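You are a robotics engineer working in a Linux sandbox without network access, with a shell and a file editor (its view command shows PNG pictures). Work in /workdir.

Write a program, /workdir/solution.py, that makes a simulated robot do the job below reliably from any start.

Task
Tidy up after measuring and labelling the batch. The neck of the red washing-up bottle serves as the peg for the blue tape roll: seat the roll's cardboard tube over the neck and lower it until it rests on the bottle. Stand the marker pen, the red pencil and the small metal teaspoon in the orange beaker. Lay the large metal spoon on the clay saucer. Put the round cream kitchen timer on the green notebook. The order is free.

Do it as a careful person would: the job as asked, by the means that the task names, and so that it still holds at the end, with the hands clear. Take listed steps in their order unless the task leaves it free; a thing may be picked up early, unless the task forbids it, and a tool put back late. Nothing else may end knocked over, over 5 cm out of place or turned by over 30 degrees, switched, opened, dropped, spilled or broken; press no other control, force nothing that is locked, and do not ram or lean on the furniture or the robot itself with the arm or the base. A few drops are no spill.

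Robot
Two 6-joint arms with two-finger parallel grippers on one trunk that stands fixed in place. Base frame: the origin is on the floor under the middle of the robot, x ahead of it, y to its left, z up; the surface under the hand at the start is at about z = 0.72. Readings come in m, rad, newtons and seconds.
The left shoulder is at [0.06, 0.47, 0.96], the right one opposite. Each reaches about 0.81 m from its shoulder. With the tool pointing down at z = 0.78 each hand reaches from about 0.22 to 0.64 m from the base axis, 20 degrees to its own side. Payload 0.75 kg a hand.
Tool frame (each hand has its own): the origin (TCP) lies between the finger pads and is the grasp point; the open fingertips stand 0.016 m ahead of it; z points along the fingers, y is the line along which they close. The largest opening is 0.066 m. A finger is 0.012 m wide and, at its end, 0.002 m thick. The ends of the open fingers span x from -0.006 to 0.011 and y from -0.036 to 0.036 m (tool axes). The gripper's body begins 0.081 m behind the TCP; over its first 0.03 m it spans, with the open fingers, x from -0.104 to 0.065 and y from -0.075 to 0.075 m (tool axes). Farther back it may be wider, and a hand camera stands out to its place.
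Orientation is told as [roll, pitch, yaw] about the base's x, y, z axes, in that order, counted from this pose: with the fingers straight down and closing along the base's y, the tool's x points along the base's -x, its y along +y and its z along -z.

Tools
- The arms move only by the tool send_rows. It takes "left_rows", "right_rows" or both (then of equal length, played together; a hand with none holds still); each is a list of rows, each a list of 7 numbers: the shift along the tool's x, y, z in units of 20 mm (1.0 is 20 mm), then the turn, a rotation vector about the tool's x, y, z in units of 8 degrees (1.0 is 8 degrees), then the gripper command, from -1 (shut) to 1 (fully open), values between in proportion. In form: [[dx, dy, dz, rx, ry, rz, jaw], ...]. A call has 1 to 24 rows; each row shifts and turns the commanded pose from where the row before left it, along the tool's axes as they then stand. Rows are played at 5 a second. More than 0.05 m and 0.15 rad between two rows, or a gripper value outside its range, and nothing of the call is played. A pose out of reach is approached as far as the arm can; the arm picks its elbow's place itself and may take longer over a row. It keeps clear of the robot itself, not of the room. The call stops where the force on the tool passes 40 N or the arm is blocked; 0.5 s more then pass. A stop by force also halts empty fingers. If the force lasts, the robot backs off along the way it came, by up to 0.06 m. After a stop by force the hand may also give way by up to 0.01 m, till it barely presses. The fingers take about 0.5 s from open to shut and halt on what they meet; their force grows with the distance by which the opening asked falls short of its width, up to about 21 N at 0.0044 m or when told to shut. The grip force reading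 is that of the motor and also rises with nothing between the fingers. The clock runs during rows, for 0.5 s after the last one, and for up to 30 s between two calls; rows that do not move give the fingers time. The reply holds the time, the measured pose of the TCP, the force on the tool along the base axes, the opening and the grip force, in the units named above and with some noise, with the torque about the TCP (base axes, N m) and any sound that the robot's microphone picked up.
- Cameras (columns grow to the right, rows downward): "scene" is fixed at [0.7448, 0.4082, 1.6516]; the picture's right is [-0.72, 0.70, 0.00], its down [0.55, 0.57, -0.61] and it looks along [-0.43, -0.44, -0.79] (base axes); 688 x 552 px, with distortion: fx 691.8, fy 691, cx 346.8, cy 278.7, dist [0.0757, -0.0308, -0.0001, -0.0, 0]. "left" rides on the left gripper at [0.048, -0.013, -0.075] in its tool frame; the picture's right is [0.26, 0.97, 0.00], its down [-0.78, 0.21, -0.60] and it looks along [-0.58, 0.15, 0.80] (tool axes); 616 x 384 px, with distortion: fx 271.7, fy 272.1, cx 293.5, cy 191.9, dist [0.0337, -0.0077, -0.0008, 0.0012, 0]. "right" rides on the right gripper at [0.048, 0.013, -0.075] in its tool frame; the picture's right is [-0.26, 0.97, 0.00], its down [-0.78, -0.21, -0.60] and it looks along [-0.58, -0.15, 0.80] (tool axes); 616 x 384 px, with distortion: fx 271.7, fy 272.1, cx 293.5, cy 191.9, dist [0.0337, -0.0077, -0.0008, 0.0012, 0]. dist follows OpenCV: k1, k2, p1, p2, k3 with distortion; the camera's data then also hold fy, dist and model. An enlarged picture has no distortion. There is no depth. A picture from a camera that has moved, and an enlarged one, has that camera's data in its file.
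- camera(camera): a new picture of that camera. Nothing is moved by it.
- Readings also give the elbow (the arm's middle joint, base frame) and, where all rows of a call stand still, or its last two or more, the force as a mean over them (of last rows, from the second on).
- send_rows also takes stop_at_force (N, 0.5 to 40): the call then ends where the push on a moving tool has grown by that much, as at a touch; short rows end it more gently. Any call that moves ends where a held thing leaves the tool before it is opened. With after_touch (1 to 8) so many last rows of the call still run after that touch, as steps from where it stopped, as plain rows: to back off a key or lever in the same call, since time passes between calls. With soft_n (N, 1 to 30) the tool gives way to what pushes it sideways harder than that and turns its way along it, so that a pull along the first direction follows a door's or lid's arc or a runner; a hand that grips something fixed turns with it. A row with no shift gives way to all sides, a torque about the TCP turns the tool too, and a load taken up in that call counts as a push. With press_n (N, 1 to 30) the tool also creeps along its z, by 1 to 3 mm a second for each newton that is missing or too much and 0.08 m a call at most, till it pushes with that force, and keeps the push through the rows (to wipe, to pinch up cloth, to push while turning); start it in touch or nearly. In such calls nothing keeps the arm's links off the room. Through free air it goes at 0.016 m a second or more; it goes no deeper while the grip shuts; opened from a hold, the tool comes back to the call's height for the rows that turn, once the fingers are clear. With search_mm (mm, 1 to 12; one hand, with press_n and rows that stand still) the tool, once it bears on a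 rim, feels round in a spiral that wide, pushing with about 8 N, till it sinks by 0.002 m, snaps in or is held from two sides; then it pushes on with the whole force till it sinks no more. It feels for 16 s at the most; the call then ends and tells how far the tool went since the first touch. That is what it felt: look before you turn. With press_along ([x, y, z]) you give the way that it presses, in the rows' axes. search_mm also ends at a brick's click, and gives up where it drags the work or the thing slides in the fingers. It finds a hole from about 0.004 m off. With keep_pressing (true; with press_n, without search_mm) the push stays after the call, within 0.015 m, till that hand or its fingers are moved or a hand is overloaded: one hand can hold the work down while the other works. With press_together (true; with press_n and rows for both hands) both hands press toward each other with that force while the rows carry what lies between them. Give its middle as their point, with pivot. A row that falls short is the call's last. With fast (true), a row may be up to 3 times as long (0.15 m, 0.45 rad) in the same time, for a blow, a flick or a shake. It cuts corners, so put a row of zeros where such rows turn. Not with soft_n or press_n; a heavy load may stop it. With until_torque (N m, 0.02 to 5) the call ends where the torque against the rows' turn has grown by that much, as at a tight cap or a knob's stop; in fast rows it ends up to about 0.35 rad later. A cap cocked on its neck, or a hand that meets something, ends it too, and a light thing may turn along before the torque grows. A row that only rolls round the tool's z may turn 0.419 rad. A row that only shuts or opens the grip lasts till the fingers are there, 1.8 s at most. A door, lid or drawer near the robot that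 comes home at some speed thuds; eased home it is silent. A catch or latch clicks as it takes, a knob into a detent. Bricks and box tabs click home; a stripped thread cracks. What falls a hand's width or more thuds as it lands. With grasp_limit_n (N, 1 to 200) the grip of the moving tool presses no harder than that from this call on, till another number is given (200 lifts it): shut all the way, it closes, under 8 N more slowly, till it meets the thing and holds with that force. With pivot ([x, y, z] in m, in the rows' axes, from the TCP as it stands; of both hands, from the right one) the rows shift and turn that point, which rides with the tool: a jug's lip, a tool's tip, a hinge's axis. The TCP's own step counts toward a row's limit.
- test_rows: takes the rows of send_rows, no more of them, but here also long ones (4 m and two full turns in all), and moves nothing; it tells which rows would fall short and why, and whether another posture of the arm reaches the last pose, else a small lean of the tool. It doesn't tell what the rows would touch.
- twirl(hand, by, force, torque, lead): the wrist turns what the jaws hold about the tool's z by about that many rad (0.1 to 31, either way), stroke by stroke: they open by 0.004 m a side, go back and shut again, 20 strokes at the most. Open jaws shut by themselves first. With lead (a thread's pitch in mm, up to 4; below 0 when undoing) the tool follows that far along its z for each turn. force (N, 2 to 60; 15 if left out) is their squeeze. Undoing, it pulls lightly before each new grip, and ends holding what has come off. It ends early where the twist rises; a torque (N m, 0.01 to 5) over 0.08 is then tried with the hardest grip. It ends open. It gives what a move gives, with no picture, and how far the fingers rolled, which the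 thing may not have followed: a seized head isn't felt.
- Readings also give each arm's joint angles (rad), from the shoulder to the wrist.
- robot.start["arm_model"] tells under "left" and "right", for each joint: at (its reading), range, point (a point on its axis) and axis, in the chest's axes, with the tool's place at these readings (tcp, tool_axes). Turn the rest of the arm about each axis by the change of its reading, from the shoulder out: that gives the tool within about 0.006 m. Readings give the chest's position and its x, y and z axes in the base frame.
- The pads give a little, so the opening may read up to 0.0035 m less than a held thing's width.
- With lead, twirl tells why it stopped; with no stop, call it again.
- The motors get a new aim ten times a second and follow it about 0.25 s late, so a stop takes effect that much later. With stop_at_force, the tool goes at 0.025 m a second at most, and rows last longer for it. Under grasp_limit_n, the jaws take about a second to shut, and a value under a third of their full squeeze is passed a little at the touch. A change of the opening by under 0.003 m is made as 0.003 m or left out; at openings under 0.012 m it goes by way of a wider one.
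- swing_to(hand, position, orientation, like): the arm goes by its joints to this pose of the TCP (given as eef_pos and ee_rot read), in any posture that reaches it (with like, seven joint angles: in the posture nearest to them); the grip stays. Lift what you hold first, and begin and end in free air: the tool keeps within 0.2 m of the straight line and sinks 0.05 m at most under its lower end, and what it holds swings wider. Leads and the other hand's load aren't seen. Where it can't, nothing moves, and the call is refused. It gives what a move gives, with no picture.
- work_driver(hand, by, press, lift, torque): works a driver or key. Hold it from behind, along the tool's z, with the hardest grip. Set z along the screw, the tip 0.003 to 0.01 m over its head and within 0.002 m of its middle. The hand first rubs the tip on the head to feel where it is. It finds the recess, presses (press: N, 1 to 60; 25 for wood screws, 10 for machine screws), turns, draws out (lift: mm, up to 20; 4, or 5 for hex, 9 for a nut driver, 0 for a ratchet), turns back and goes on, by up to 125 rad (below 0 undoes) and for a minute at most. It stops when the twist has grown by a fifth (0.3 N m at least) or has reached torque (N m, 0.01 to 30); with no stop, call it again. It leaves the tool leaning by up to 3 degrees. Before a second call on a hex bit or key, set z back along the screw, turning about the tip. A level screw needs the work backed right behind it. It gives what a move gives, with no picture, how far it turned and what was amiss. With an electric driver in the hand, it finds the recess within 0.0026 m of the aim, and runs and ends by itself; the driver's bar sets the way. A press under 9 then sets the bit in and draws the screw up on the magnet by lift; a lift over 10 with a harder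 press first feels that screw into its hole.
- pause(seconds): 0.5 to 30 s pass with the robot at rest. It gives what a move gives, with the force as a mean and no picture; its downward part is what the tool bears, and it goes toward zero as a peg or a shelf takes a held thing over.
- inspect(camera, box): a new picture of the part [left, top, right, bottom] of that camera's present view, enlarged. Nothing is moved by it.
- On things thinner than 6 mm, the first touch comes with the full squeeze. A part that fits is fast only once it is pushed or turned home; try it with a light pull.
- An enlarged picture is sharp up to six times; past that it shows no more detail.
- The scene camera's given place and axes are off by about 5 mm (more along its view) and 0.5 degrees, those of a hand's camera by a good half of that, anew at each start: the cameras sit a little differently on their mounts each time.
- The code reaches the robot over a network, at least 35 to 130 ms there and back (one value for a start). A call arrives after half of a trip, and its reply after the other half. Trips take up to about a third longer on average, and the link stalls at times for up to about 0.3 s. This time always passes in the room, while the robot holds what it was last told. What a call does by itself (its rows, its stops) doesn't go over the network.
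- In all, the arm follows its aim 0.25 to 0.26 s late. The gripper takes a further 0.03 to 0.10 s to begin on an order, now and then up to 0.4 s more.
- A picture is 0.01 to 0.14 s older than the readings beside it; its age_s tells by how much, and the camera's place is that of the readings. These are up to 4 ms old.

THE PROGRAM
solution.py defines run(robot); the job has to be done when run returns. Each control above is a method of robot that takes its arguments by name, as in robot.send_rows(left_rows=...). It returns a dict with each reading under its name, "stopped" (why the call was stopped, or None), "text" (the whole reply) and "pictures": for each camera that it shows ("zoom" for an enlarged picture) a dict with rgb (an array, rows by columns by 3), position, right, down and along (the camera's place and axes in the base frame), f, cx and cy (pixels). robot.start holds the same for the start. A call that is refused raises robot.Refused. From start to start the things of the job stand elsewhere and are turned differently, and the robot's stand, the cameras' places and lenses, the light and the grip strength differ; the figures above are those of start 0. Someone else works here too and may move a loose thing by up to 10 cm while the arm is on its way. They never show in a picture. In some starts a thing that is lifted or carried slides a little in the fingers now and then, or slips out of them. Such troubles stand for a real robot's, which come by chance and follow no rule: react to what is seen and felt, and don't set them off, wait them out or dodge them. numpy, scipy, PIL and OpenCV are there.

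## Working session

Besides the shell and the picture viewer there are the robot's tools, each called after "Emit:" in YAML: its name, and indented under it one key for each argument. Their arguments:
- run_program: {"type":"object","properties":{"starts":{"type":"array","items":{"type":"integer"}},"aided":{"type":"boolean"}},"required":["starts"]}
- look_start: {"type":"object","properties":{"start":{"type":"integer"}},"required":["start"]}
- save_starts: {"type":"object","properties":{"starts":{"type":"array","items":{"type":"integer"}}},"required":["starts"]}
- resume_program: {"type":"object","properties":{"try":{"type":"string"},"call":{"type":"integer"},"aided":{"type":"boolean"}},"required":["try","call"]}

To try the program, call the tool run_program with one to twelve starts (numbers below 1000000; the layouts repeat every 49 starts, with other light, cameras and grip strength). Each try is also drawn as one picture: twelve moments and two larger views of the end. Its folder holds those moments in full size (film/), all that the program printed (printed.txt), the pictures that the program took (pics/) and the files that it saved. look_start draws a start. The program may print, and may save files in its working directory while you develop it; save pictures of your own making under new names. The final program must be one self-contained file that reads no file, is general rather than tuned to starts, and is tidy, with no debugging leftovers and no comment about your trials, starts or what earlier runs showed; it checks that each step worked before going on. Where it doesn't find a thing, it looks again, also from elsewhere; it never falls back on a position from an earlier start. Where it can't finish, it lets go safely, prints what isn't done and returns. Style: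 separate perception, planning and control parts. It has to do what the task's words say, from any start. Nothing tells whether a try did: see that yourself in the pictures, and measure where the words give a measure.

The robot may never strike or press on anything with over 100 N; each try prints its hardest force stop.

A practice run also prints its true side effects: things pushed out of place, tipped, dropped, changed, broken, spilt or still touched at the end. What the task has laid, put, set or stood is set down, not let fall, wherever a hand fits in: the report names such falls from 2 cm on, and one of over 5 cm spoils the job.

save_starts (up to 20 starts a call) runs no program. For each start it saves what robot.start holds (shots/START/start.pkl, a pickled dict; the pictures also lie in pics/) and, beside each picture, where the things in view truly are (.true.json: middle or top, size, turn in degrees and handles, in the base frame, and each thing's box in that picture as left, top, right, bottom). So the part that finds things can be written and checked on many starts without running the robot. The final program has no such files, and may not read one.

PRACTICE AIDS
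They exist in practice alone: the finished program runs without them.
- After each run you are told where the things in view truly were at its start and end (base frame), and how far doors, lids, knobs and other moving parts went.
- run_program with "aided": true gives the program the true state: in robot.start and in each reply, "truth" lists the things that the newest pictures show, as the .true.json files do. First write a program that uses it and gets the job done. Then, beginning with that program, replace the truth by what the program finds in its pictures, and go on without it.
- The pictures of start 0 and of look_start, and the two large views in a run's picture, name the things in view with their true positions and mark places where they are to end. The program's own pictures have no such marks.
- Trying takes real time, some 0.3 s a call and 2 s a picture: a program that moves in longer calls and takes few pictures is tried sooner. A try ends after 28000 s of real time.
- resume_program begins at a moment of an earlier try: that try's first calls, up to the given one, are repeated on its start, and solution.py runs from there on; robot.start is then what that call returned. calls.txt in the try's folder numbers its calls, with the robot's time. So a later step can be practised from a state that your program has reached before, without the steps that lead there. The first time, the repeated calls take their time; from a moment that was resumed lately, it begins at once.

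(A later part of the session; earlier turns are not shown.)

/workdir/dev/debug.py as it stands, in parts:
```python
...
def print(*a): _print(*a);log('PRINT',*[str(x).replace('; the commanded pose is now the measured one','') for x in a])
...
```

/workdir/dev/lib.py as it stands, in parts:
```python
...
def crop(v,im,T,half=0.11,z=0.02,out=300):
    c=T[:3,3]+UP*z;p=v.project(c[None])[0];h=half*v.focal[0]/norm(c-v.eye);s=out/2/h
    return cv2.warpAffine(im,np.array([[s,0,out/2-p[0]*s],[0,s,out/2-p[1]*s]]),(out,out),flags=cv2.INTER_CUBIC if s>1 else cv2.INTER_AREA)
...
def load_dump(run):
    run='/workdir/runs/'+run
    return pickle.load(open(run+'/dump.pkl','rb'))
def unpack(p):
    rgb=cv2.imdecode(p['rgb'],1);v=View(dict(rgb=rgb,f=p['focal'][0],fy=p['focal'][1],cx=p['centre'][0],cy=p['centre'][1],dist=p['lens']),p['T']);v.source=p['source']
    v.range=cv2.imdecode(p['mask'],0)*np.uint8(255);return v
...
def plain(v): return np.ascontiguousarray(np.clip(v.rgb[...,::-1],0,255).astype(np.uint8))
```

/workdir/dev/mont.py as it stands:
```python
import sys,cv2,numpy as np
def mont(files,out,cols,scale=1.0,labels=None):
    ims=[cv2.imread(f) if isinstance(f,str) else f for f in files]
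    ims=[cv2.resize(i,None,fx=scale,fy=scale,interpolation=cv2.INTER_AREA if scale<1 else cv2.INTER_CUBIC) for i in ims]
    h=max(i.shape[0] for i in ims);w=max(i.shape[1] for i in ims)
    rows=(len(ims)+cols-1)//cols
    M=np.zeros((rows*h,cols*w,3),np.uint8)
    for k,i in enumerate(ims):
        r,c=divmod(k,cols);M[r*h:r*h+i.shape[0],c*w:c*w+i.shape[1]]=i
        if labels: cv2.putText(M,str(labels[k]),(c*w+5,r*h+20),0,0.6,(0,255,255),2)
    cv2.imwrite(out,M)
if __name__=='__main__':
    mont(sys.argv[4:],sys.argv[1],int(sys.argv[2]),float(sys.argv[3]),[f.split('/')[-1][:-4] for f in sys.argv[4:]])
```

Emit:
run_program:
  starts: [171,172,173,175,178,179,181,182]
  aided: true

```text
start 171: the program ran to its end; ended at 490 s after 353 calls; force stops 0; side effects: none; picture: runs/059_start171/film.png
truly, at the start (base frame, m): kitchen timer middle [0.512, -0.331, 0.737], turned -64.0 degrees; notebook middle [0.336, -0.469, 0.726], turned 152.0 degrees; spoon middle [0.244, 0.069, 0.729], turned -93.0 degrees; plant saucer middle [0.457, 0.255, 0.734], turned 175.0 degrees; marker pen middle [0.387, -0.059, 0.729], turned 160.0 degrees; orange beaker middle [0.557, -0.06, 0.778], turned -8.0 degrees; pencil middle [0.311, -0.145, 0.724], turned -12.0 degrees; teaspoon middle [0.482, -0.203, 0.727], turned 163.0 degrees; masking tape middle [0.352, 0.091, 0.732], turned -93.0 degrees; washing-up liquid middle [0.629, 0.097, 0.832], turned -179.0 degrees; dial middle [0.512, -0.331, 0.768], turned to 0.0 degrees (shut 0.0, open 355.0); white bottle cap middle [0.731, -0.307, 1.099], turned -46.0 degrees; big vinegar bottle middle [0.731, -0.307, 0.913], turned -46.0 degrees
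truly, at the end (base frame, m): kitchen timer middle [0.338, -0.462, 0.75], turned -123.0 degrees; notebook middle [0.336, -0.469, 0.726], turned 152.0 degrees; spoon middle [0.415, 0.255, 0.746], turned 4.0 degrees; plant saucer middle [0.457, 0.255, 0.734], turned 175.0 degrees; marker pen middle [0.56, -0.041, 0.792], turned -18.0 degrees; orange beaker middle [0.557, -0.06, 0.778], turned -8.0 degrees; pencil middle [0.572, -0.055, 0.799], turned 43.0 degrees; teaspoon middle [0.568, -0.05, 0.788], turned -131.0 degrees; masking tape middle [0.629, 0.098, 0.861], turned -82.0 degrees; washing-up liquid middle [0.629, 0.097, 0.832], turned -179.0 degrees; dial middle [0.338, -0.462, 0.781], turned to 0.0 degrees (shut 0.0, open 355.0)
truly, parts that move: dial turns from 0 (shut) to 355 (open) degrees: 0 at the start, 0 to 0 on the way, 0 at the end

start 172: the program ran to its end; ended at 515 s after 413 calls; force stops 0; side effects: none; picture: runs/059_start172/film.png
truly, at the start (base frame, m): kitchen timer middle [0.574, -0.234, 0.737], turned -161.0 degrees; notebook middle [0.384, -0.454, 0.726], turned -97.0 degrees; spoon middle [0.287, 0.084, 0.729], turned -98.0 degrees; plant saucer middle [0.489, 0.266, 0.734], turned 91.0 degrees; marker pen middle [0.344, -0.066, 0.729], turned 161.0 degrees; orange beaker middle [0.642, -0.027, 0.778], turned -144.0 degrees; pencil middle [0.321, -0.14, 0.724], turned 173.0 degrees; teaspoon middle [0.397, -0.247, 0.727], turned -6.0 degrees; masking tape middle [0.456, 0.077, 0.732], turned -103.0 degrees; washing-up liquid middle [0.639, 0.137, 0.832], turned 78.0 degrees; dial middle [0.574, -0.234, 0.768], turned to 0.0 degrees (shut 0.0, open 355.0)
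truly, at the end (base frame, m): kitchen timer middle [0.383, -0.45, 0.75], turned 115.0 degrees; notebook middle [0.384, -0.454, 0.726], turned -97.0 degrees; spoon middle [0.448, 0.264, 0.747], turned -2.0 degrees; plant saucer middle [0.489, 0.266, 0.734], turned 91.0 degrees; marker pen middle [0.631, -0.028, 0.788], turned 25.0 degrees; orange beaker middle [0.642, -0.027, 0.778], turned -144.0 degrees; pencil middle [0.636, -0.024, 0.805], turned 75.0 degrees; teaspoon middle [0.619, -0.043, 0.79], turned 37.0 degrees; masking tape middle [0.629, 0.141, 0.857], turned -85.0 degrees; washing-up liquid middle [0.637, 0.137, 0.833], turned 82.0 degrees; dial middle [0.383, -0.45, 0.781], turned to 0.0 degrees (shut 0.0, open 355.0)
truly, parts that move: dial turns from 0 (shut) to 355 (open) degrees: 0 at the start, 0 to 0 on the way, 0 at the end
the left arm was stopped: stopped in row 5 (left hand): the held thing left the tool; the commanded pose is now the measured one

start 173: the program ran to its end; ended at 609 s after 420 calls; force stops 0; side effects: none; picture: runs/059_start173/film.png
truly, at the start (base frame, m): kitchen timer middle [0.496, -0.206, 0.737], turned 78.0 degrees; notebook middle [0.306, -0.326, 0.726], turned 45.0 degrees; spoon middle [0.256, 0.259, 0.729], turned 56.0 degrees; plant saucer middle [0.42, 0.34, 0.734], turned -90.0 degrees; marker pen middle [0.38, 0.06, 0.729], turned 0.0 degrees; orange beaker middle [0.663, 0.062, 0.778], turned 145.0 degrees; pencil middle [0.32, -0.024, 0.724], turned -10.0 degrees; teaspoon middle [0.363, -0.089, 0.727], turned -174.0 degrees; masking tape middle [0.398, 0.188, 0.732], turned 93.0 degrees; washing-up liquid middle [0.617, 0.227, 0.832], turned 37.0 degrees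; dial middle [0.496, -0.206, 0.768], turned to 0.0 degrees (shut 0.0, open 355.0)
truly, at the end (base frame, m): kitchen timer middle [0.312, -0.324, 0.75], turned 131.0 degrees; notebook middle [0.306, -0.326, 0.726], turned 45.0 degrees; spoon middle [0.396, 0.307, 0.746], turned 51.0 degrees; plant saucer middle [0.42, 0.34, 0.734], turned -90.0 degrees; marker pen middle [0.672, 0.053, 0.789], turned 111.0 degrees; orange beaker middle [0.663, 0.062, 0.778], turned 145.0 degrees; pencil middle [0.679, 0.066, 0.798], turned 161.0 degrees; teaspoon middle [0.641, 0.04, 0.791], turned 39.0 degrees; masking tape middle [0.616, 0.228, 0.86], turned 58.0 degrees; washing-up liquid middle [0.617, 0.227, 0.832], turned 38.0 degrees; dial middle [0.312, -0.324, 0.781], turned to 0.0 degrees (shut 0.0, open 355.0)
truly, parts that move: dial turns from 0 (shut) to 355 (open) degrees: 0 at the start, 0 to 0 on the way, 0 at the end

start 175: the program ran to its end; ended at 531 s after 428 calls; force stops 0; side effects: none; picture: runs/059_start175/film.png
truly, at the start (base frame, m): kitchen timer middle [0.531, -0.219, 0.737], turned 63.0 degrees; notebook middle [0.346, -0.37, 0.726], turned -78.0 degrees; spoon middle [0.301, 0.122, 0.729], turned 94.0 degrees; plant saucer middle [0.47, 0.19, 0.734], turned -90.0 degrees; marker pen middle [0.492, -0.083, 0.729], turned 8.0 degrees; orange beaker middle [0.706, -0.121, 0.778], turned -180.0 degrees; pencil middle [0.42, -0.155, 0.724], turned 2.0 degrees; teaspoon middle [0.332, -0.22, 0.727], turned 170.0 degrees; masking tape middle [0.443, 0.016, 0.732], turned 9.0 degrees; washing-up liquid middle [0.658, 0.124, 0.832], turned 16.0 degrees; dial middle [0.531, -0.219, 0.768], turned to 0.0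 degrees (shut 0.0, open 355.0)
truly, at the end (base frame, m): kitchen timer middle [0.348, -0.371, 0.75], turned 0.0 degrees; notebook middle [0.346, -0.37, 0.726], turned -78.0 degrees; spoon middle [0.448, 0.157, 0.746], turned 55.0 degrees; plant saucer middle [0.47, 0.19, 0.734], turned -90.0 degrees; marker pen middle [0.692, -0.125, 0.786], turned -29.0 degrees; orange beaker middle [0.7, -0.123, 0.778], turned 179.0 degrees; pencil middle [0.716, -0.143, 0.803], turned 2.0 degrees; teaspoon middle [0.694, -0.11, 0.787], turned -121.0 degrees; masking tape middle [0.658, 0.123, 0.861], turned 5.0 degrees; washing-up liquid middle [0.658, 0.124, 0.832], turned 15.0 degrees; dial middle [0.348, -0.371, 0.781], turned to 0.0 degrees (shut 0.0, open 355.0)
truly, parts that move: dial turns from 0 (shut) to 355 (open) degrees: 0 at the start, 0 to 0 on the way, 0 at the end
the teaspoon is not where it was

start 178: the program ran to its end; ended at 501 s after 339 calls; force stops 0; side effects: none; picture: runs/059_start178/film.png
truly, at the start (base frame, m): kitchen timer middle [0.547, -0.255, 0.737], turned 109.0 degrees; notebook middle [0.358, -0.375, 0.726], turned 116.0 degrees; spoon middle [0.239, 0.206, 0.729], turned -91.0 degrees; plant saucer middle [0.46, 0.3, 0.734], turned 176.0 degrees; marker pen middle [0.43, 0.012, 0.729], turned 8.0 degrees; orange beaker middle [0.518, -0.135, 0.778], turned 86.0 degrees; pencil middle [0.343, -0.074, 0.724], turned -147.0 degrees; teaspoon middle [0.377, -0.17, 0.727], turned 176.0 degrees; masking tape middle [0.426, 0.127, 0.732], turned -28.0 degrees; washing-up liquid middle [0.652, 0.043, 0.832], turned -81.0 degrees; dial middle [0.547, -0.255, 0.768], turned to 0.0 degrees (shut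 0.0, open 355.0); white bottle cap middle [0.731, -0.257, 1.099], turned -46.0 degrees
truly, at the end (base frame, m): kitchen timer middle [0.359, -0.37, 0.75], turned -12.0 degrees; notebook middle [0.358, -0.375, 0.726], turned 116.0 degrees; spoon middle [0.423, 0.321, 0.746], turned -22.0 degrees; plant saucer middle [0.46, 0.3, 0.734], turned 177.0 degrees; marker pen middle [0.536, -0.134, 0.791], turned 67.0 degrees; orange beaker middle [0.519, -0.134, 0.778], turned 86.0 degrees; pencil middle [0.52, -0.149, 0.798], turned 122.0 degrees; teaspoon middle [0.526, -0.129, 0.786], turned -130.0 degrees; masking tape middle [0.654, 0.043, 0.861], turned -102.0 degrees; washing-up liquid middle [0.652, 0.043, 0.832], turned -82.0 degrees; dial middle [0.359, -0.37, 0.781], turned to 0.0 degrees (shut 0.0, open 355.0)
truly, parts that move: dial turns from 0 (shut) to 355 (open) degrees: 0 at the start, 0 to 0 on the way, 0 at the end

start 179: the program ran to its end; ended at 480 s after 361 calls; force stops 0; side effects: none; picture: runs/059_start179/film.png
truly, at the start (base frame, m): kitchen timer middle [0.514, -0.346, 0.737], turned -78.0 degrees; notebook middle [0.303, -0.358, 0.726], turned 99.0 degrees; spoon middle [0.26, 0.08, 0.729], turned -90.0 degrees; plant saucer middle [0.42, 0.24, 0.734], turned -90.0 degrees; marker pen middle [0.404, -0.014, 0.729], turned -147.0 degrees; orange beaker middle [0.561, -0.061, 0.778], turned 2.0 degrees; pencil middle [0.31, -0.123, 0.724], turned 153.0 degrees; teaspoon middle [0.518, -0.204, 0.727], turned 5.0 degrees; masking tape middle [0.37, 0.1, 0.732], turned -90.0 degrees; washing-up liquid middle [0.593, 0.106, 0.832], turned -11.0 degrees; dial middle [0.514, -0.346, 0.768],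 turned to 0.0 degrees (shut 0.0, open 355.0); big vinegar bottle middle [0.731, -0.307, 0.913], turned -46.0 degrees
truly, at the end (base frame, m): kitchen timer middle [0.308, -0.354, 0.75], turned -152.0 degrees; notebook middle [0.303, -0.358, 0.726], turned 99.0 degrees; spoon middle [0.383, 0.23, 0.746], turned 12.0 degrees; plant saucer middle [0.42, 0.24, 0.734], turned -90.0 degrees; marker pen middle [0.564, -0.064, 0.788], turned 31.0 degrees; orange beaker middle [0.561, -0.061, 0.778], turned 2.0 degrees; pencil middle [0.557, -0.059, 0.806], turned 158.0 degrees; teaspoon middle [0.575, -0.051, 0.789], turned -139.0 degrees; masking tape middle [0.592, 0.106, 0.861], turned -160.0 degrees; washing-up liquid middle [0.593, 0.106, 0.832], turned -11.0 degrees; dial middle [0.308, -0.354, 0.781], turned to 0.0 degrees (shut 0.0, open 355.0)
truly, parts that move: dial turns from 0 (shut) to 355 (open) degrees: 0 at the start, 0 to 0 on the way, 0 at the end

start 181: the program ran to its end; ended at 646 s after 513 calls; force stops 0; side effects: none; picture: runs/059_start181/film.png
truly, at the start (base frame, m): kitchen timer middle [0.556, -0.258, 0.737], turned 27.0 degrees; notebook middle [0.375, -0.403, 0.726], turned -77.0 degrees; spoon middle [0.317, 0.1, 0.729], turned 78.0 degrees; plant saucer middle [0.534, 0.243, 0.734], turned 73.0 degrees; marker pen middle [0.444, -0.07, 0.729], turned 0.0 degrees; orange beaker middle [0.615, -0.113, 0.778], turned -176.0 degrees; pencil middle [0.45, -0.197, 0.724], turned 115.0 degrees; teaspoon middle [0.291, -0.162, 0.727], turned 93.0 degrees; masking tape middle [0.465, 0.046, 0.732], turned -175.0 degrees; washing-up liquid middle [0.629, -0.004, 0.832], turned 132.0 degrees;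 dial middle [0.556, -0.258, 0.768], turned to 0.0 degrees (shut 0.0, open 355.0)
truly, at the end (base frame, m): kitchen timer middle [0.378, -0.402, 0.75], turned -50.0 degrees; notebook middle [0.375, -0.403, 0.726], turned -77.0 degrees; spoon middle [0.534, 0.203, 0.746], turned 88.0 degrees; plant saucer middle [0.534, 0.243, 0.734], turned 73.0 degrees; marker pen middle [0.623, -0.119, 0.787], turned -168.0 degrees; orange beaker middle [0.616, -0.112, 0.778], turned -176.0 degrees; pencil middle [0.619, -0.113, 0.803], turned 158.0 degrees; masking tape middle [0.626, -0.003, 0.858], turned -178.0 degrees; washing-up liquid middle [0.629, -0.004, 0.833], turned 132.0 degrees; dial middle [0.378, -0.402, 0.781], turned to 0.0 degrees (shut 0.0, open 355.0)
truly, parts that move: dial turns from 0 (shut) to 355 (open) degrees: 0 at the start, 0 to 0 on the way, 0 at the end
the right arm was stopped: stopped in row 4 (right hand): the held thing left the tool; the commanded pose is now the measured one
the left arm was stopped: stopped in row 5 (left hand): the held thing left the tool; the commanded pose is now the measured one
the spoon is not where it was
the teaspoon is not where it was

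start 182: the program ran to its end; ended at 545 s after 375 calls; force stops 0; side effects: none; picture: runs/059_start182/film.png
truly, at the start (base frame, m): kitchen timer middle [0.521, -0.364, 0.737], turned -165.0 degrees; notebook middle [0.336, -0.505, 0.726], turned -121.0 degrees; spoon middle [0.238, -0.028, 0.729], turned -103.0 degrees; plant saucer middle [0.42, 0.19, 0.734], turned -90.0 degrees; marker pen middle [0.38, -0.111, 0.729], turned -163.0 degrees; orange beaker middle [0.634, -0.134, 0.778], turned -67.0 degrees; pencil middle [0.383, -0.192, 0.724], turned 176.0 degrees; teaspoon middle [0.386, -0.314, 0.727], turned -14.0 degrees; masking tape middle [0.377, 0.01, 0.732], turned 34.0 degrees; washing-up liquid middle [0.614, 0.018, 0.832], turned -88.0 degrees
truly, at the end (base frame, m): kitchen timer middle [0.333, -0.506, 0.75], turned 140.0 degrees; notebook middle [0.336, -0.505, 0.726], turned -121.0 degrees; spoon middle [0.405, 0.15, 0.746], turned 70.0 degrees; plant saucer middle [0.42, 0.19, 0.734], turned -90.0 degrees; marker pen middle [0.632, -0.128, 0.787], turned 48.0 degrees; orange beaker middle [0.634, -0.136, 0.778], turned -66.0 degrees; pencil middle [0.63, -0.132, 0.803], turned -102.0 degrees; teaspoon middle [0.649, -0.128, 0.789], turned -153.0 degrees; masking tape middle [0.613, 0.018, 0.861], turned 44.0 degrees; washing-up liquid middle [0.614, 0.018, 0.832], turned -89.0 degrees; dial middle [0.333, -0.506, 0.781], turned to 0.0 degrees (shut 0.0, open 355.0)
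truly, parts that move: dial turns from 0 (shut) to 355 (open) degrees: 0 at the start, 0 to 0 on the way, 0 at the end
the timer is not where it was
```

```bash
cd /workdir; grep -e "PLAN teas" -e "set_down" -e "teaspoon" runs/059_start181/log.txt | cut -c1-150 | tail -14; echo; grep -A12 "PLAN tape" runs/059_start172/log.txt | cut -c1-150 | tail -16; cd dev; python - <<'E'
from lib import *
ims=[];lab=[]
for run,name,half in (('059_start181','beaker',0.1),('059_start172','bottle',0.13)):
    e=load_dump(run)[-1];v=unpack(e['views'][0]);ims.append(crop(v,plain(v),e['poses'][name],half,0.1,450));lab.append(run[4:])
    print(run,{k:(t['centre'],t.get('tilt')) for k,t in e['truth'].items() if k in('teaspoon','masking tape')})
mont(ims,'m.png',2,1,lab)
E
```

```text
 320    set_down call 169 w  true 378,-402,30 yaw -50.0 tilt 0 thought 379,-402,43
 378    set_down call 214 w  true 626,-3,138 yaw -178.0 tilt 10 thought 630,-3,140
 605    set_down call 353 w  true 534,203,26 yaw 88.0 tilt 8 thought 532,204,23
 626 PLAN teaspoon  right 0.3 [0.54 0.5  0.34]
 636   #31 track teaspoon here 0.60/1.6 other 0.78 by 5 at 292,-158,0 yaw 93 moved 0.0 DOUBT true 291,-162,7 yaw 93.0 tilt 0
 640   #32 track teaspoon here 0.60/1.6 other 0.77 by 5 at 292,-158,0 yaw 93 moved 0.0 DOUBT true 291,-162,7 yaw 93.0 tilt 0
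 640 PRINT the teaspoon is not where it was
 657 PLAN teaspoon  right 0.3 [0.53 0.51 0.26]
 668   #34 track teaspoon here 0.60/1.6 other 0.78 by 5 at 293,-158,0 yaw 93 moved 0.8  
 676   #35 track teaspoon here 0.64/1.6 other 0.76 by 8 at 293,-158,0 yaw 93 moved 0.3  
 716    set_down call 412 w  true 629,-105,68 yaw -147.0 tilt 68 thought 628,-104,70
 792    set_down call 457 w  true 623,-119,67 yaw -168.0 tilt 63 thought 623,-113,65
 867    set_down call 502 w  true 619,-113,83 yaw 158.0 tilt 77 thought 628,-120,79

 268 PLAN tape  left 1.1 [0.22 0.01 0.49]
 288    shut call 140 w 18.7 tcp 409,82,27
 290    take call 141 w 18.0 true 454,77,60 yaw -104.0 tilt 1 
 298   #10 in hand 0.92 resid -9,-6,-1 tilt+2
 299   #10 track bottle here 0.33/0.5 other 0.61 by 10 at 630,132,0 yaw 73 moved 0.4  
 312    lower 0/4 -1/4 2/6 1/5 miss 1,2,1
 317    set_down call 159 w  true 629,141,137 yaw -85.0 tilt 25 thought 630,132,140
 330   #12 confirm tape  tilt 25 0.85 at 635,139,128 yaw 73 moved 17.7  true 629,141,137 yaw -85.0 tilt 25
 332 PLAN spoon  left 0.1 [0.55 0.5  0.13]
 350    shut call 185 w 10.1 tcp 294,131,17
 352    take call 186 w 10.1 true 287,83,58 yaw -99.0 tilt 0 
 355 PRINT the left arm was stopped: stopped in row 5 (left hand): the held thing left the tool
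 359    retake left moved -0,0,-0
059_start181 {'teaspoon': ([0.629, -0.105, 0.788], 69), 'masking tape': ([0.626, -0.003, 0.858], 10)}
059_start172 {'teaspoon': ([0.619, -0.043, 0.79], 112), 'masking tape': ([0.629, 0.141, 0.857], 25)}
```

View /workdir/dev/m.png

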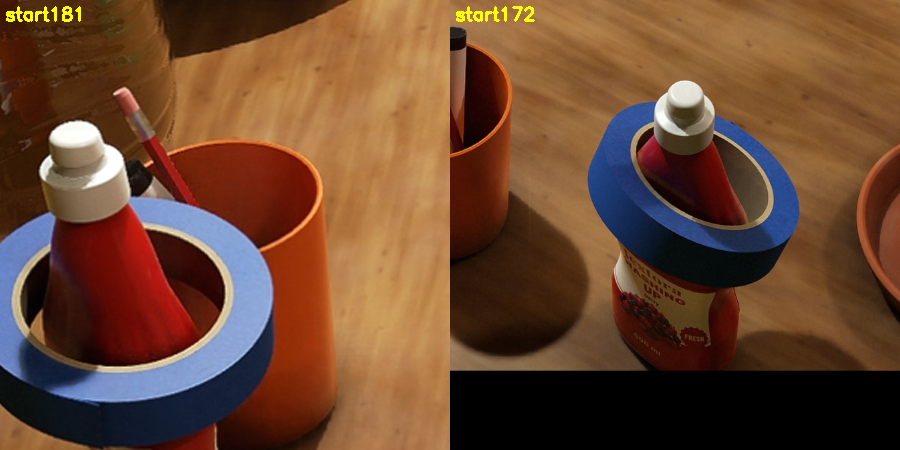

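```bash
cd /workdir && ls && wc -l src/*.py && cat runs/059_start172/log.txt | head -120
```

```text
__pycache__
build.sh
dev
pics
runs
shots
solution.py
src
start0
   188 src/p0_head.py
   101 src/p1_kin.py
   355 src/p2_view.py
   351 src/p3_find.py
   193 src/p3_world.py
   133 src/p4_space.py
   354 src/p5_plan.py
   206 src/p6_ctrl.py
   324 src/p7_job.py
  2205 total
  33    retake left moved -0,-0,-1
 193 PLAN timer  right 0.3 [0.93 0.62 0.99]
 217    shut call 90 w 60.7 tcp 571,-233,28
 221    likeness 0.77 true 575,-233,68 yaw -162.0 tilt 0
 221    take call 93 w 60.7 true 575,-233,68 yaw -162.0 tilt 0 
 232   #4 in hand 0.89 resid -2,-2,0 tilt-0 -> shift -3,1,1 swing -7 resid -2,-1,-2 tilt-6
 236   #5 in hand 0.82 resid -2,0,-1 tilt+7 -> shift -2,-0,1 swing 1 resid -1,3,-1 tilt+6
 251    lower -1/3 -1/4 -1/3 -1/4 -1/4 -0/4 3/12 miss -0,1,3
 254    set_down call 115 w  true 383,-450,30 yaw 115.0 tilt 0 thought 383,-455,43
 266   #7 confirm timer 0.80 at 383,-452,13 yaw 83 moved 3.4  
 268 PLAN tape  left 1.1 [0.22 0.01 0.49]
 288    shut call 140 w 18.7 tcp 409,82,27
 290    take call 141 w 18.0 true 454,77,60 yaw -104.0 tilt 1 
 298   #10 in hand 0.92 resid -9,-6,-1 tilt+2
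 299   #10 track bottle here 0.33/0.5 other 0.61 by 10 at 630,132,0 yaw 73 moved 0.4  
 312    lower 0/4 -1/4 2/6 1/5 miss 1,2,1
 317    set_down call 159 w  true 629,141,137 yaw -85.0 tilt 25 thought 630,132,140
 330   #12 confirm tape  tilt 25 0.85 at 635,139,128 yaw 73 moved 17.7  true 629,141,137 yaw -85.0 tilt 25
 332 PLAN spoon  left 0.1 [0.55 0.5  0.13]
 350    shut call 185 w 10.1 tcp 294,131,17
 352    take call 186 w 10.1 true 287,83,58 yaw -99.0 tilt 0 
 355 PRINT the left arm was stopped: stopped in row 5 (left hand): the held thing left the tool
 359    retake left moved -0,0,-0
 373   #15 track spoon here 0.04/1.1 other 0.77 by 42 at 323,99,0 yaw -86 moved 41.5  true 323,102,9 yaw -90.0 tilt 14
 404   #16 refine spoon s 0.70/3.5 at 323,100,0 yaw -87 moved 2.1  
 409 PLAN spoon  left 0.1 [0.55 0.5  0.13]
 440    shut call 237 w 9.8 tcp 322,149,17
 442    take call 238 w 9.8 true 323,102,56 yaw -91.0 tilt 14 
 452   #19 in hand 0.82 resid 1,-1,0 tilt+8 -> shift -2,0,-2 swing 1 resid -2,-1,-1 tilt+8
 464    lower 0/6 1/6 1/6 2/5 3/8 miss 1,-1,2
 468    set_down call 255 w  true 448,264,27 yaw -2.0 tilt 15 thought 447,265,23
 480   #21 confirm spoon 0.86 at 447,264,15 yaw -0 moved 1.1  
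 483 PLAN teaspoon  right 0.6 [0.6  0.48 0.08]
 507    shut call 281 w 8.2 tcp 339,-242,16
 510    take call 282 w 8.2 true 396,-247,58 yaw -6.0 tilt 1 
 523   #24 in hand 0.94 resid 6,5,-0 tilt+7 -> shift 1,1,4 swing -5 resid 3,2,2 tilt+2
 524 PLAN teaspoon  right 0.1 [0.83 0.06 0.73]
 530   #25 in hand 0.97 resid 2,2,2 tilt+1
 546    lower 2/5 2/7 3/7 2/7 miss 1,0,2
 550    set_down call 304 w  true 619,-43,70 yaw 38.0 tilt 112 thought 620,-44,68
 570 PLAN marker  right 0.8 [0.67 0.39 0.  ]
 596    shut call 334 w 15.6 tcp 402,-89,20
 598    take call 335 w 15.6 true 345,-65,60 yaw 161.0 tilt 0 
 608   #30 in hand 0.90 resid -0,0,-1 tilt+0
 618   #31 track beaker here 0.92/1.0 other 0.92 by 0 at 641,-28,0 yaw 0 moved 0.0  
 624    lower -0/6 1/6 -1/7 -1/8 miss -0,-1,-1
 628    set_down call 353 w  true 631,-28,68 yaw 25.0 tilt 115 thought 634,-34,66
 650 PLAN pencil  right 0.9 [0.56 0.46 0.38]
 673    shut call 379 w 6.2 tcp 380,-147,16
 676    take call 380 w 6.2 true 321,-138,56 yaw 173.0 tilt 10 
 687   #35 in hand 0.99 resid -1,2,-0 tilt+2 -> shift 2,0,-5 swing 1 resid 3,4,2 tilt+2
 704    lower 1/6 -1/6 -1/4 -2/6 miss 1,-2,-2
 709    set_down call 399 w  true 636,-24,85 yaw 75.0 tilt 108 thought 653,-42,80
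 723 end, calls 413 MB 533
```

```bash
cd /workdir && cat src/p3_world.py
```

```text
# ======================================================================================
# Perception: the state of the table
# ======================================================================================

BYSTANDERS = ("vinegar", "basin")
FAR_SIDE = 0.74     # clutter may stand beyond this, unless the job's own things reach out as far


def around(point, reach):
    """Spots on the level of a point, round it."""
    return raster(point[:2] - reach, point[:2] + reach, 0.004, point[2]).reshape(-1, 3)


class World:
    """Where each thing is thought to be. A doubted one was not seen there at the last look.
    Lists of views begin with one of the scene camera."""

    SURE, LIKELY, POSSIBLE = 0.62, 0.52, 0.42   # fits
    UNCHANGED, SHADED = 0.2, 0.55               # shares of a thing's edges that noise, or shadows, may change

    def __init__(self):
        self.shapes = all_shapes()
        self.things = [name for name in self.shapes if name not in BYSTANDERS]
        self.poses, self.hosts, self.doubted = {}, {}, set()
        self.witnesses = {}     # views that show a thing where it is
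        self.last_seen = {}     # the latest scene view that showed it
        self.rests = {}         # the poses, in its host's frame, that it may have come to rest in
        self.suspected = {}     # the hosts of things that seem to have missed them
        self.bad_grasps = {name: [] for name in self.things}    # holds that the hand failed to get
        self.false_alarms = dict.fromkeys(self.shapes, 0)
        self.unexplored = {name for name, shape in self.shapes.items() if shape.height > 0.1}

    def solids(self, name):
        shape, T = self.shapes[name], self.poses[name]
        return placed(shape.solids, T) if T[2, 2] > 0.995 or shape.balls is None else as_prisms(carried(T, shape.balls))

    def obstacles(self, side, without=()):
        """All that an arm must not touch: also the other arm at rest, and wherever a tall thing may stand unseen."""
        far = max([FAR_SIDE] + [T[0, 3] + 0.09 for name, T in self.poses.items() if name in self.things])
        prisms = [prism((far + 0.21, 0), TABLE, 0.95, 0.01, half=(0.2, 1.0)),
                  prism((0.04, -0.47 if side == "left" else 0.47), 1.0, 1.35, 0.09, half=(0.17, 0))]
        for name in self.unexplored - set(self.poses):
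            shape = self.shapes[name]
            low, high = np.array(shape.region)
            prisms.append(prism((low + high) / 2, TABLE, TABLE + shape.height, shape.width, half=(high - low) / 2))
        return prisms + [solid for name in self.poses if name not in without for solid in self.solids(name)]

    def unobscured(self, name, views, host=None):
        """The views without what other things hide. The thing's host hides nothing of it."""
        open_to = {name, host} | self.doubted.difference(self.hosts)
        solids = [corners_of(self.solids(other)) for other in self.poses if other not in open_to]
        return [view.blocked_by(solids) for view in views]

    def knows(self, name):
        return name in self.poses and name not in self.doubted

    def done(self, chore):
        return self.hosts.get(chore.thing) == chore.host and self.knows(chore.thing)

    def believe(self, name, T, views):
        """Take the pose that these views show; what rests on the thing goes along."""
        for guest in [guest for guest, host in self.hosts.items() if host == name]:
            self.poses[guest] = T @ inverse(self.poses[name]) @ self.poses[guest]
        self.poses[name], self.last_seen[name] = T, views[0]
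        showing = [view for view in views[1:] if judge(self.shapes[name], [view], T).shown > 0.1]
        self.witnesses[name] = views[:1] + showing[:10]
        self.doubted.discard(name)

    def suppose(self, name, T):
        """A thing has been let go on the table, as yet unseen."""
        self.poses[name], self.witnesses[name] = T, []
        self.hosts.pop(name, None)
        self.doubted.discard(name)

    def suppose_on(self, name, host, rests):
        """A thing has been let go on its host, as yet unseen."""
        self.suppose(name, self.poses[host] @ rests[0])
        self.hosts[name], self.rests[name] = host, rests

    def change(self, name, view, T):
        """The share of the edges of a thing at pose T that have changed in a scene view since it was last seen."""
        points, shows = astride(view, self.shapes[name].outline, T[None], 0.001)
        differs, seen = changes(view, self.last_seen[name], points.mean(0)[shows])
        return differs[seen].mean() if seen.sum() >= 8 else 1.0

    def plausible(self, name, views, spots):
        """Thin things are easily mistaken: they are sought only clear of the others, and where the scene has changed.
        Where the scene camera does not see, it takes a hand's camera."""
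        shape = self.shapes[name]
        if not shape.thin:
            return spots
        others = [solid for other in self.poses if other != name and self.knows(other) for solid in self.solids(other)]
        points = spots + UP * 0.008
        keep = distance_to(others, points) > 0.6 * shape.solids[-1][5]
        keep &= np.any([view.sees(points) for view in views], 0)
        if name in self.last_seen:
            differs, seen = changes(views[0], self.last_seen[name], points)
            keep &= differs | ~seen
        return spots[keep]

    def track(self, name, views, follow=True):
        """See whether a thing is still in its place. If it is near there instead, follow it or else doubt it."""
        shape, T, views = self.shapes[name], self.poses[name], self.unobscured(name, views)
        change = self.change(name, views[0], T)
        if change < self.UNCHANGED:
            self.false_alarms[name] += name in self.doubted
        else:
            here, patience = judge(shape, views, T), 0.15 * self.false_alarms[name]
            if here.shown < 0.25:
                return
            other = self.nearby(name, views)
            here = other if displacement(shape, T, other.T) < 0.004 and other.fit > here.fit else here
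            moved = other.fit > max(here.fit + 0.12 + patience, self.LIKELY if change > self.SHADED else CLEAR_FIT)
            if moved and follow:
                return self.believe(name, other.T, views)
            if moved or (change > self.SHADED and here.fit < self.POSSIBLE - patience):
                return self.doubted.add(name)
        self.doubted.discard(name)
        if len(views) > 1:
            self.poses[name] = polish(shape, self.witnesses[name] + views, T, level_moves(shape, T), 0.0015).T
            self.witnesses[name] = self.witnesses[name][:12] + views[1:]

    def nearby(self, name, views):
        """The best sighting of a thing that may have slid."""
        shape, T = self.shapes[name], self.poses[name]
        spots = self.plausible(name, views, around(apply(T, shape.hub * EX[None])[0], 0.13))
        best = strongest([polish(shape, views, T, level_moves(shape, T)), search(shape, views, views, spots)])
        return self.unturned(name, views, best)

    def unturned(self, name, views, sighting):
        """A bulky thing keeps its turn, unless the views speak against that."""
        shape, T = self.shapes[name], self.poses[name]
        slid = polish(shape, views, pose(T[:3, :3], sighting.T[:3, 3]), level_moves(shape, T)[:2])
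        return judge(shape, views, slid.T if slid.fit > sighting.fit - 0.06 and not shape.thin else sighting.T)

    def refine(self, name, views):
        """Place a thing exactly by views from several sides. If they do not bear it out, the sighting was false."""
        shape, host = self.shapes[name], self.suspected.pop(name, None)
        views = self.unobscured(name, views, self.hosts.get(name))
        best = search(shape, views, views, around(apply(self.poses[name], shape.hub * EX[None])[0], 0.025))
        if best.fit > (self.SURE if host else self.LIKELY):
            self.believe(name, self.unturned(name, views, best).T, views)
        elif host:
            self.suppose_on(name, host, self.rests[name])
        elif shape.thin:
            del self.poses[name], self.last_seen[name]
        else:
            self.doubted.add(name)

    def find(self, name, views, least=LIKELY):
        """Search the table for a thing; the first view leads, and if that will not do, all of them."""
        shape, views = self.shapes[name], self.unobscured(name, views)
        step = 0.008 if name in BYSTANDERS else 0.004
        spots = self.plausible(name, views, raster(*shape.region, step).reshape(-1, 3))
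        best = search(shape, views[:1], views, spots)
        if len(views) > 1 and (best.fit < self.SURE or name in BYSTANDERS):
            best = strongest([best, search(shape, views, views, spots)])
        scenery = shape.thin and name in self.last_seen and self.change(name, views[0], best.T) < self.UNCHANGED
        if best.fit > least and not scenery:
            self.hosts.pop(name, None)
            self.believe(name, best.T, views)

    def confirm(self, name, views):
        """See whether a thing rests on its host. In the beaker little of it shows, so it must not lie elsewhere."""
        shape, host = self.shapes[name], self.hosts[name]
        open_views = self.unobscured(name, views, host)
        if host == "beaker":
            self.find(name, views, self.SURE)
            if name not in self.hosts:
                self.suspected[name] = host
        elif not self.witnesses[name] or self.change(name, open_views[0], self.poses[name]) > self.UNCHANGED:
            rests = self.poses[host] @ self.rests[name]
            best = strongest(polish(shape, open_views, T, level_moves(shape, T), 0.006) for T in rests)
            if best.fit > self.POSSIBLE:
                self.believe(name, best.T, open_views)
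            else:
                self.doubted.add(name)

    def survey(self, views, names):
        """Check these things against views of the whole table, and search for those that are missing."""
        for name in sorted(names, key=lambda name: name in self.hosts):
            if name in self.hosts:
                self.confirm(name, views)
            elif name in self.poses:
                self.track(name, views)
            if self.knows(name):
                self.last_seen[name] = self.unobscured(name, views[:1], self.hosts.get(name))[0]
            else:
                self.find(name, views)
            if name in self.suspected and not self.knows(name):
                self.suppose_on(name, self.suspected.pop(name), self.rests[name])
```

```bash
cd /workdir && cat src/p7_job.py
```

```text
# ======================================================================================
# The job
# ======================================================================================

PARK = np.array([0, -0.9, 2.2, 0, 1.6, 0])


class Worker:
    """Looks, plans and moves, one chore and one arm at a time, and checks each step."""

    ROUNDS, ATTEMPTS = 3, 5

    def __init__(self, robot):
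        self.rig, self.world, self.chores = Rig(robot), World(), all_chores()
        self.arms = list(self.rig.arms.values())
        self.held, self.hold, self.taken_from = None, None, None
        self.tours, self.backdrop = 0, None

    # ---------------------------------------------------------------- moving

    def space(self, arm, extra=()):
        load = carried(self.hold, self.world.shapes[self.held].balls) if self.held else NO_BALLS
        return Space(arm.side, arm.model, self.world.obstacles(arm.side, [self.held]) + list(extra), arm.opening, load)

    def go(self, arm, q, extra=()):
        if arm.adrift:
            with tolerated():
                arm.retake_aim()
        for corner in self.space(arm, extra).route(arm.q, q):
            arm.follow([corner], 0.2 if self.held else 0.3)

    def slide(self, arm, poses, speed):
        """Take the tool straight from pose to pose."""
        path = [arm.q]
        for T in poses:
            path += list(line(arm.model, path[-1], T))
        arm.follow(path[1:], speed)

    def rise(self, arm, height):
        self.slide(arm, [shift(UP * height) @ arm.pose], 0.08)

    def park(self, arm):
        """Out of the way and out of the scene camera's sight, with the jaws open."""
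        other = next(each for each in self.arms if each is not arm)
        for attempt in range(3):
            with tolerated():
                if attempt:
                    self.rise(arm, 0.04)
                if effort(arm.q - PARK) > 0.05:
                    self.go(arm, PARK, as_prisms(other.balls()[::2]))
                if arm.jaw < 1:
                    arm.set_jaws(FULL_OPENING)
                return
        raise Trouble(f"the {arm.side} arm cannot get out of the way")

    # ---------------------------------------------------------------- looking

    def table_view(self):
        area = raster((0.17, -0.62), (0.78, 0.45), 0.02).reshape(-1, 3)
        self.backdrop = self.rig.scene_view(np.vstack([area, area[area[:, 0] > 0.45] + UP * 0.22]), 3)
        return self.backdrop

    def tour(self, arm, targets, count, calibrating=False):
        """Hand pictures that show the targets from close by or, while calibrating, teach most about the arm."""
        self.tours += 1
        postures, sharpness = lookouts(self.space(arm), self.rig.lenses[arm.side], targets, self.tours)
        views, wanted = [], np.ones(len(targets))
        for k in range(count):
            if not sharpness.any():
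                break
            worth = -0.25 * effort(postures - arm.q)
            if calibrating:
                worth += np.log(np.minimum((sharpness > 0).sum(1), 200) + 1) * (1.2 if k < 3 else 0.7)
                worth += np.log(self.rig.calibration.doubt(arm.side, postures))
            else:
                worth += np.log(sharpness @ wanted + 1e-6)
                wanted *= 1 - sharpness[worth.argmax()]
            q, eyes = postures[worth.argmax()], self.rig.calibration.camera(arm.side, postures)[:, :3, 3]
            apart = (effort(postures - q) if calibrating else norm(eyes - eyes[worth.argmax()])) > 0.12
            postures, sharpness = postures[apart], sharpness[apart]
            with tolerated():
                self.go(arm, q)
                views.append(self.rig.hand_view(arm))
        self.park(arm)
        return views

    def explore(self):
        """Find everything, and learn where the hands truly are."""
        rig, world = self.rig, self.world
        for arm in self.arms:
            self.park(arm)
        before = self.table_view()
        world.survey([before], world.things)
        rig.grain = GrainMap(before)
        for name in world.poses:
            rig.grain.leave_out(corners_of(world.solids(name)))
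        grain = rig.grain.points[::25, ::25][rig.grain.seen[::25, ::25]]
        views = [view for arm in self.arms for view in self.tour(arm, grain, 8, calibrating=True)]
        self.world = world = World()
        world.survey([before] + views, world.shapes)
        world.survey([self.table_view()], world.things)
        self.seek(world.shapes)
        world.unexplored.clear()

    def seek(self, names):
        """Look from several sides at those things that are little known, and sweep the table for missing ones."""
        views = self.make_sure(names)
        missing = [name for name in names if not self.world.knows(name)]
        if missing:
            table = raster((0.2, -0.6), (0.7, 0.42), 0.03).reshape(-1, 3)
            views += [view for arm in self.arms for view in self.tour(arm, table, 6)]
            self.world.survey([self.table_view()] + views, missing)
            self.make_sure(missing)

    def make_sure(self, names):
        world, views = self.world, []
        for name in names:
            if world.knows(name) and name not in BYSTANDERS and len(world.witnesses[name]) < 3:
                arm = self.rig.arms["left" if world.poses[name][1, 3] > 0 else "right"]
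                views += self.tour(arm, corners_of(world.solids(name))[::6], 3)
                world.refine(name, [self.table_view()] + views)
        return views

    def look(self, arm, name, at_load=False):
        """Look closely at a thing and, if asked, at how the hand holds its load. Tells how far the thing has moved."""
        world, before = self.world, self.world.poses[name]
        surroundings = before[:3, 3] + circle(12) * 0.15
        points = np.vstack([surroundings, corners_of(world.solids(name)), arm.pose[:3, 3] + UP * 0.04])
        for _ in range(2):
            hand, scene = self.rig.hand_view(arm), self.rig.scene_view(points)
            if at_load:
                views = world.unobscured(self.held, [scene.since(self.backdrop), hand.colour_blind()], name)
                self.hold = search_in_hand(world.shapes[self.held], views, arm.pose, self.hold)
            if self.held:
                world.poses[self.held] = arm.pose @ self.hold
            if name == self.held:
                return 0.0
            world.track(name, [scene, hand], follow=self.held is not None)
            if world.knows(name):
                return displacement(world.shapes[name], before, world.poses[name])
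        raise Trouble(f"the {name} is not where it was")

    # ---------------------------------------------------------------- taking and setting down

    def replan(self, chore, arm, plan, goal):
        """The plan as it fits the newest look, or a new one if it has become much worse."""
        planner = Planner(self.world, chore, arm, goal)
        kept = planner.plan(plan.genes, self.hold)
        if kept.cost < min(plan.cost + 2, HOPELESS):
            return replace(kept, cost=plan.cost)
        plan = cheapest([planner], self.hold)
        if plan is None:
            raise Trouble(f"the {arm.side} arm has no way to move the {chore.thing}")
        return plan

    def take(self, chore, arm, plan, goal):
        world = self.world
        for _ in range(5):
            self.go(arm, plan.taking[0])
            self.look(arm, chore.thing)
            plan = self.replan(chore, arm, plan, goal)
            if effort(plan.taking[0] - arm.q) < 0.04:
                break
        else:
            raise Trouble(f"there is no steady way to take the {chore.thing}")
        arm.set_jaws(chore.opening)
        self.close_in(chore, arm, plan, 0.028)
        self.look(arm, chore.thing)
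        if self.close_in(chore, arm, plan, 0.008) > 0.006 or not self.grip(chore, arm, plan):
            world.bad_grasps[chore.thing].append(plan.hold)
            raise Trouble(f"the {arm.side} hand did not get the {chore.thing}")
        self.taken_from = world.poses[chore.thing]
        hold = inverse(arm.pose) @ self.taken_from
        self.held, self.hold = chore.thing, pose(plan.hold[:3, :3], np.where(EY, plan.hold[:3, 3], hold[:3, 3]))
        if not self.lift(chore, arm):
            world.bad_grasps[chore.thing].append(plan.hold)
            raise Trouble(f"the {chore.thing} slid in the fingers and was stood back")
        return plan

    def close_in(self, chore, arm, plan, short):
        """Bring the tool to its grasp, but for a distance short of it. Tells by how much it misses that place."""
        grasp = self.world.poses[chore.thing] @ inverse(plan.hold)
        T = shift(unit(chore.approach(grasp)) * short) @ grasp
        self.slide(arm, [T], 0.06)
        if short > 0:
            arm.settle(T)
        return norm(arm.pose[:3, 3] - T[:3, 3])

    def grip(self, chore, arm, plan):
        """Go the last bit, deeper after a miss, and shut the jaws in two steps. Tells whether they have the thing."""
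        misses = min(len(self.world.bad_grasps[chore.thing]), 2)
        self.close_in(chore, arm, plan, -chore.dive * (1 + misses / 2))
        arm.ease_off()
        arm.set_jaws(chore.widths[1])
        arm.set_jaws(0)
        return chore.widths[0] < arm.opening < chore.widths[1]

    def lift(self, chore, arm):
        """Tells whether the load came up firmly held. A tall one that slides down the fingers is stood back."""
        watchful = chore.tall and len(self.world.bad_grasps[chore.thing]) < 3
        grasp, before = arm.pose, self.rig.glance(arm) if watchful else None
        self.rise(arm, 0.05)
        self.check_grip(arm)
        if watchful and likeness(self.rig.glance(arm), before, corners_of(self.world.solids(self.held))) < 0.4:
            arm.lower(grasp)
            self.held = self.hold = None
        return self.held is not None

    def check_grip(self, arm):
        """The jaws tell whether the load is still there, and whether a flat handle has rolled over in them."""
        if arm.opening < EMPTY:
            raise Trouble(f"the {self.held} has slipped out of the grip")
        if arm.opening < 0.003:
            self.hold = rolled_flat(self.world.shapes[self.held], self.hold)

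    def set_down(self, chore, arm, plan, goal):
        world, watched = self.world, chore.host if goal is None else chore.thing
        for _ in range(6):
            plan = self.replan(chore, arm, plan, goal)
            self.go(arm, plan.setting[0])
            self.check_grip(arm)
            world.poses[self.held] = arm.pose @ self.hold
            moved = self.look(arm, watched, at_load=True) > 0.006
            plan = self.replan(chore, arm, plan, goal)
            if moved or effort(plan.setting[0] - arm.q) > 0.04:
                continue
            *way, final, first, second = arm.model.forward(plan.setting)
            self.slide(arm, way[:1], 0.06)
            arm.settle(way[0], 0.002)
            self.slide(arm, way[1:], 0.08)
            arm.settle(way[-1], 0.002, 3)
            self.check_grip(arm)
            if self.look(arm, watched) < chore.play:
                break
            self.slide(arm, way[::-1], 0.08)
        else:
            raise Trouble(f"the {chore.thing} cannot be lined up with its place")
        above = arm.lower(final)
        self.check_grip(arm)
        if goal is None and above > chore.early:
            raise Trouble(f"the {chore.thing} met something on its way down")
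        first, second = shift(UP * above) @ [first, second]
        if goal is None:
            on_host = inverse(world.poses[chore.host]) @ arm.pose @ self.hold
            world.suppose_on(chore.thing, chore.host, chore.rests(on_host))
        else:
            world.suppose(chore.thing, goal)
        self.held = self.hold = None
        arm.set_jaws(chore.loosened)
        self.slide(arm, [first], 0.06)
        arm.settle(first, 0.005, 2)
        self.slide(arm, [second], 0.08)

    def back_off(self, arm):
        """Straight up, till the load is above whatever it is in or on."""
        height = 0.04
        if self.held:
            space, balls = self.space(arm), carried(arm.pose @ self.hold, self.world.shapes[self.held].balls)
            heights = np.arange(0.02, 0.16, 0.01)
            beside = np.vstack([np.zeros(3), circle(8) * 0.02])
            gaps = space.gap(carried(shift(beside + heights[:, None, None] * UP), balls)).min(1)
            height = heights[np.argmax(gaps > 0.005)]
        self.rise(arm, height)

    def recover(self, chore, arm):
        """What is still held goes to its host by another way, or else back onto the table, or at the worst straight
        down till it rests. Then the hand lets go."""
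        goals = [None, None, self.taken_from, *free_places(self.world, chore.thing, 6)] if self.held else []
        while self.held and arm.opening > EMPTY and goals:
            goal = goals.pop(0)
            plan = cheapest([Planner(self.world, chore, arm, goal)], self.hold)
            if plan and (goal is not None or self.world.knows(chore.host)):
                with tolerated():
                    self.back_off(arm)
                    return self.set_down(chore, arm, plan, goal)
        if self.held and arm.opening > EMPTY:
            with tolerated():
                arm.lower(shift(UP * (TABLE + TIP - arm.pose[2, 3])) @ arm.pose)
        if self.held:
            self.world.suppose(self.held, self.taken_from)
            self.held = self.hold = None
        if arm.opening < chore.loosened:
            arm.set_jaws(chore.loosened)
        self.back_off(arm)

    # ---------------------------------------------------------------- the whole

    def attempt(self, chore):
        """One move of a thing, and a look at what came of it."""
        self.seek(sorted({chore.host, chore.thing, *self.world.suspected}))
        for name in (chore.host, chore.thing):
            if not self.world.knows(name):
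                raise Impasse(f"the {name} is not to be seen")
        if self.world.done(chore):
            return
        plan, goal = next_move(self.world, chore, self.arms)
        arm = self.rig.arms[plan.side]
        try:
            self.set_down(chore, arm, self.take(chore, arm, plan, goal), goal)
        except Trouble as trouble:
            print(trouble)
            with tolerated():
                self.recover(chore, arm)
        self.park(arm)
        self.world.survey([self.table_view()], self.world.things)

    def work(self):
        self.explore()
        for chore in self.chores * self.ROUNDS:
            with tolerated(Impasse):
                for _ in range(self.ATTEMPTS):
                    if not self.world.done(chore):
                        self.attempt(chore)


def run(robot):
    worker = Worker(robot)
    with tolerated():
        worker.work()
    for chore in worker.chores:
        if not worker.world.done(chore):
            print(f"not done: the {chore.thing} is not known to be on or in the {chore.host}")
```

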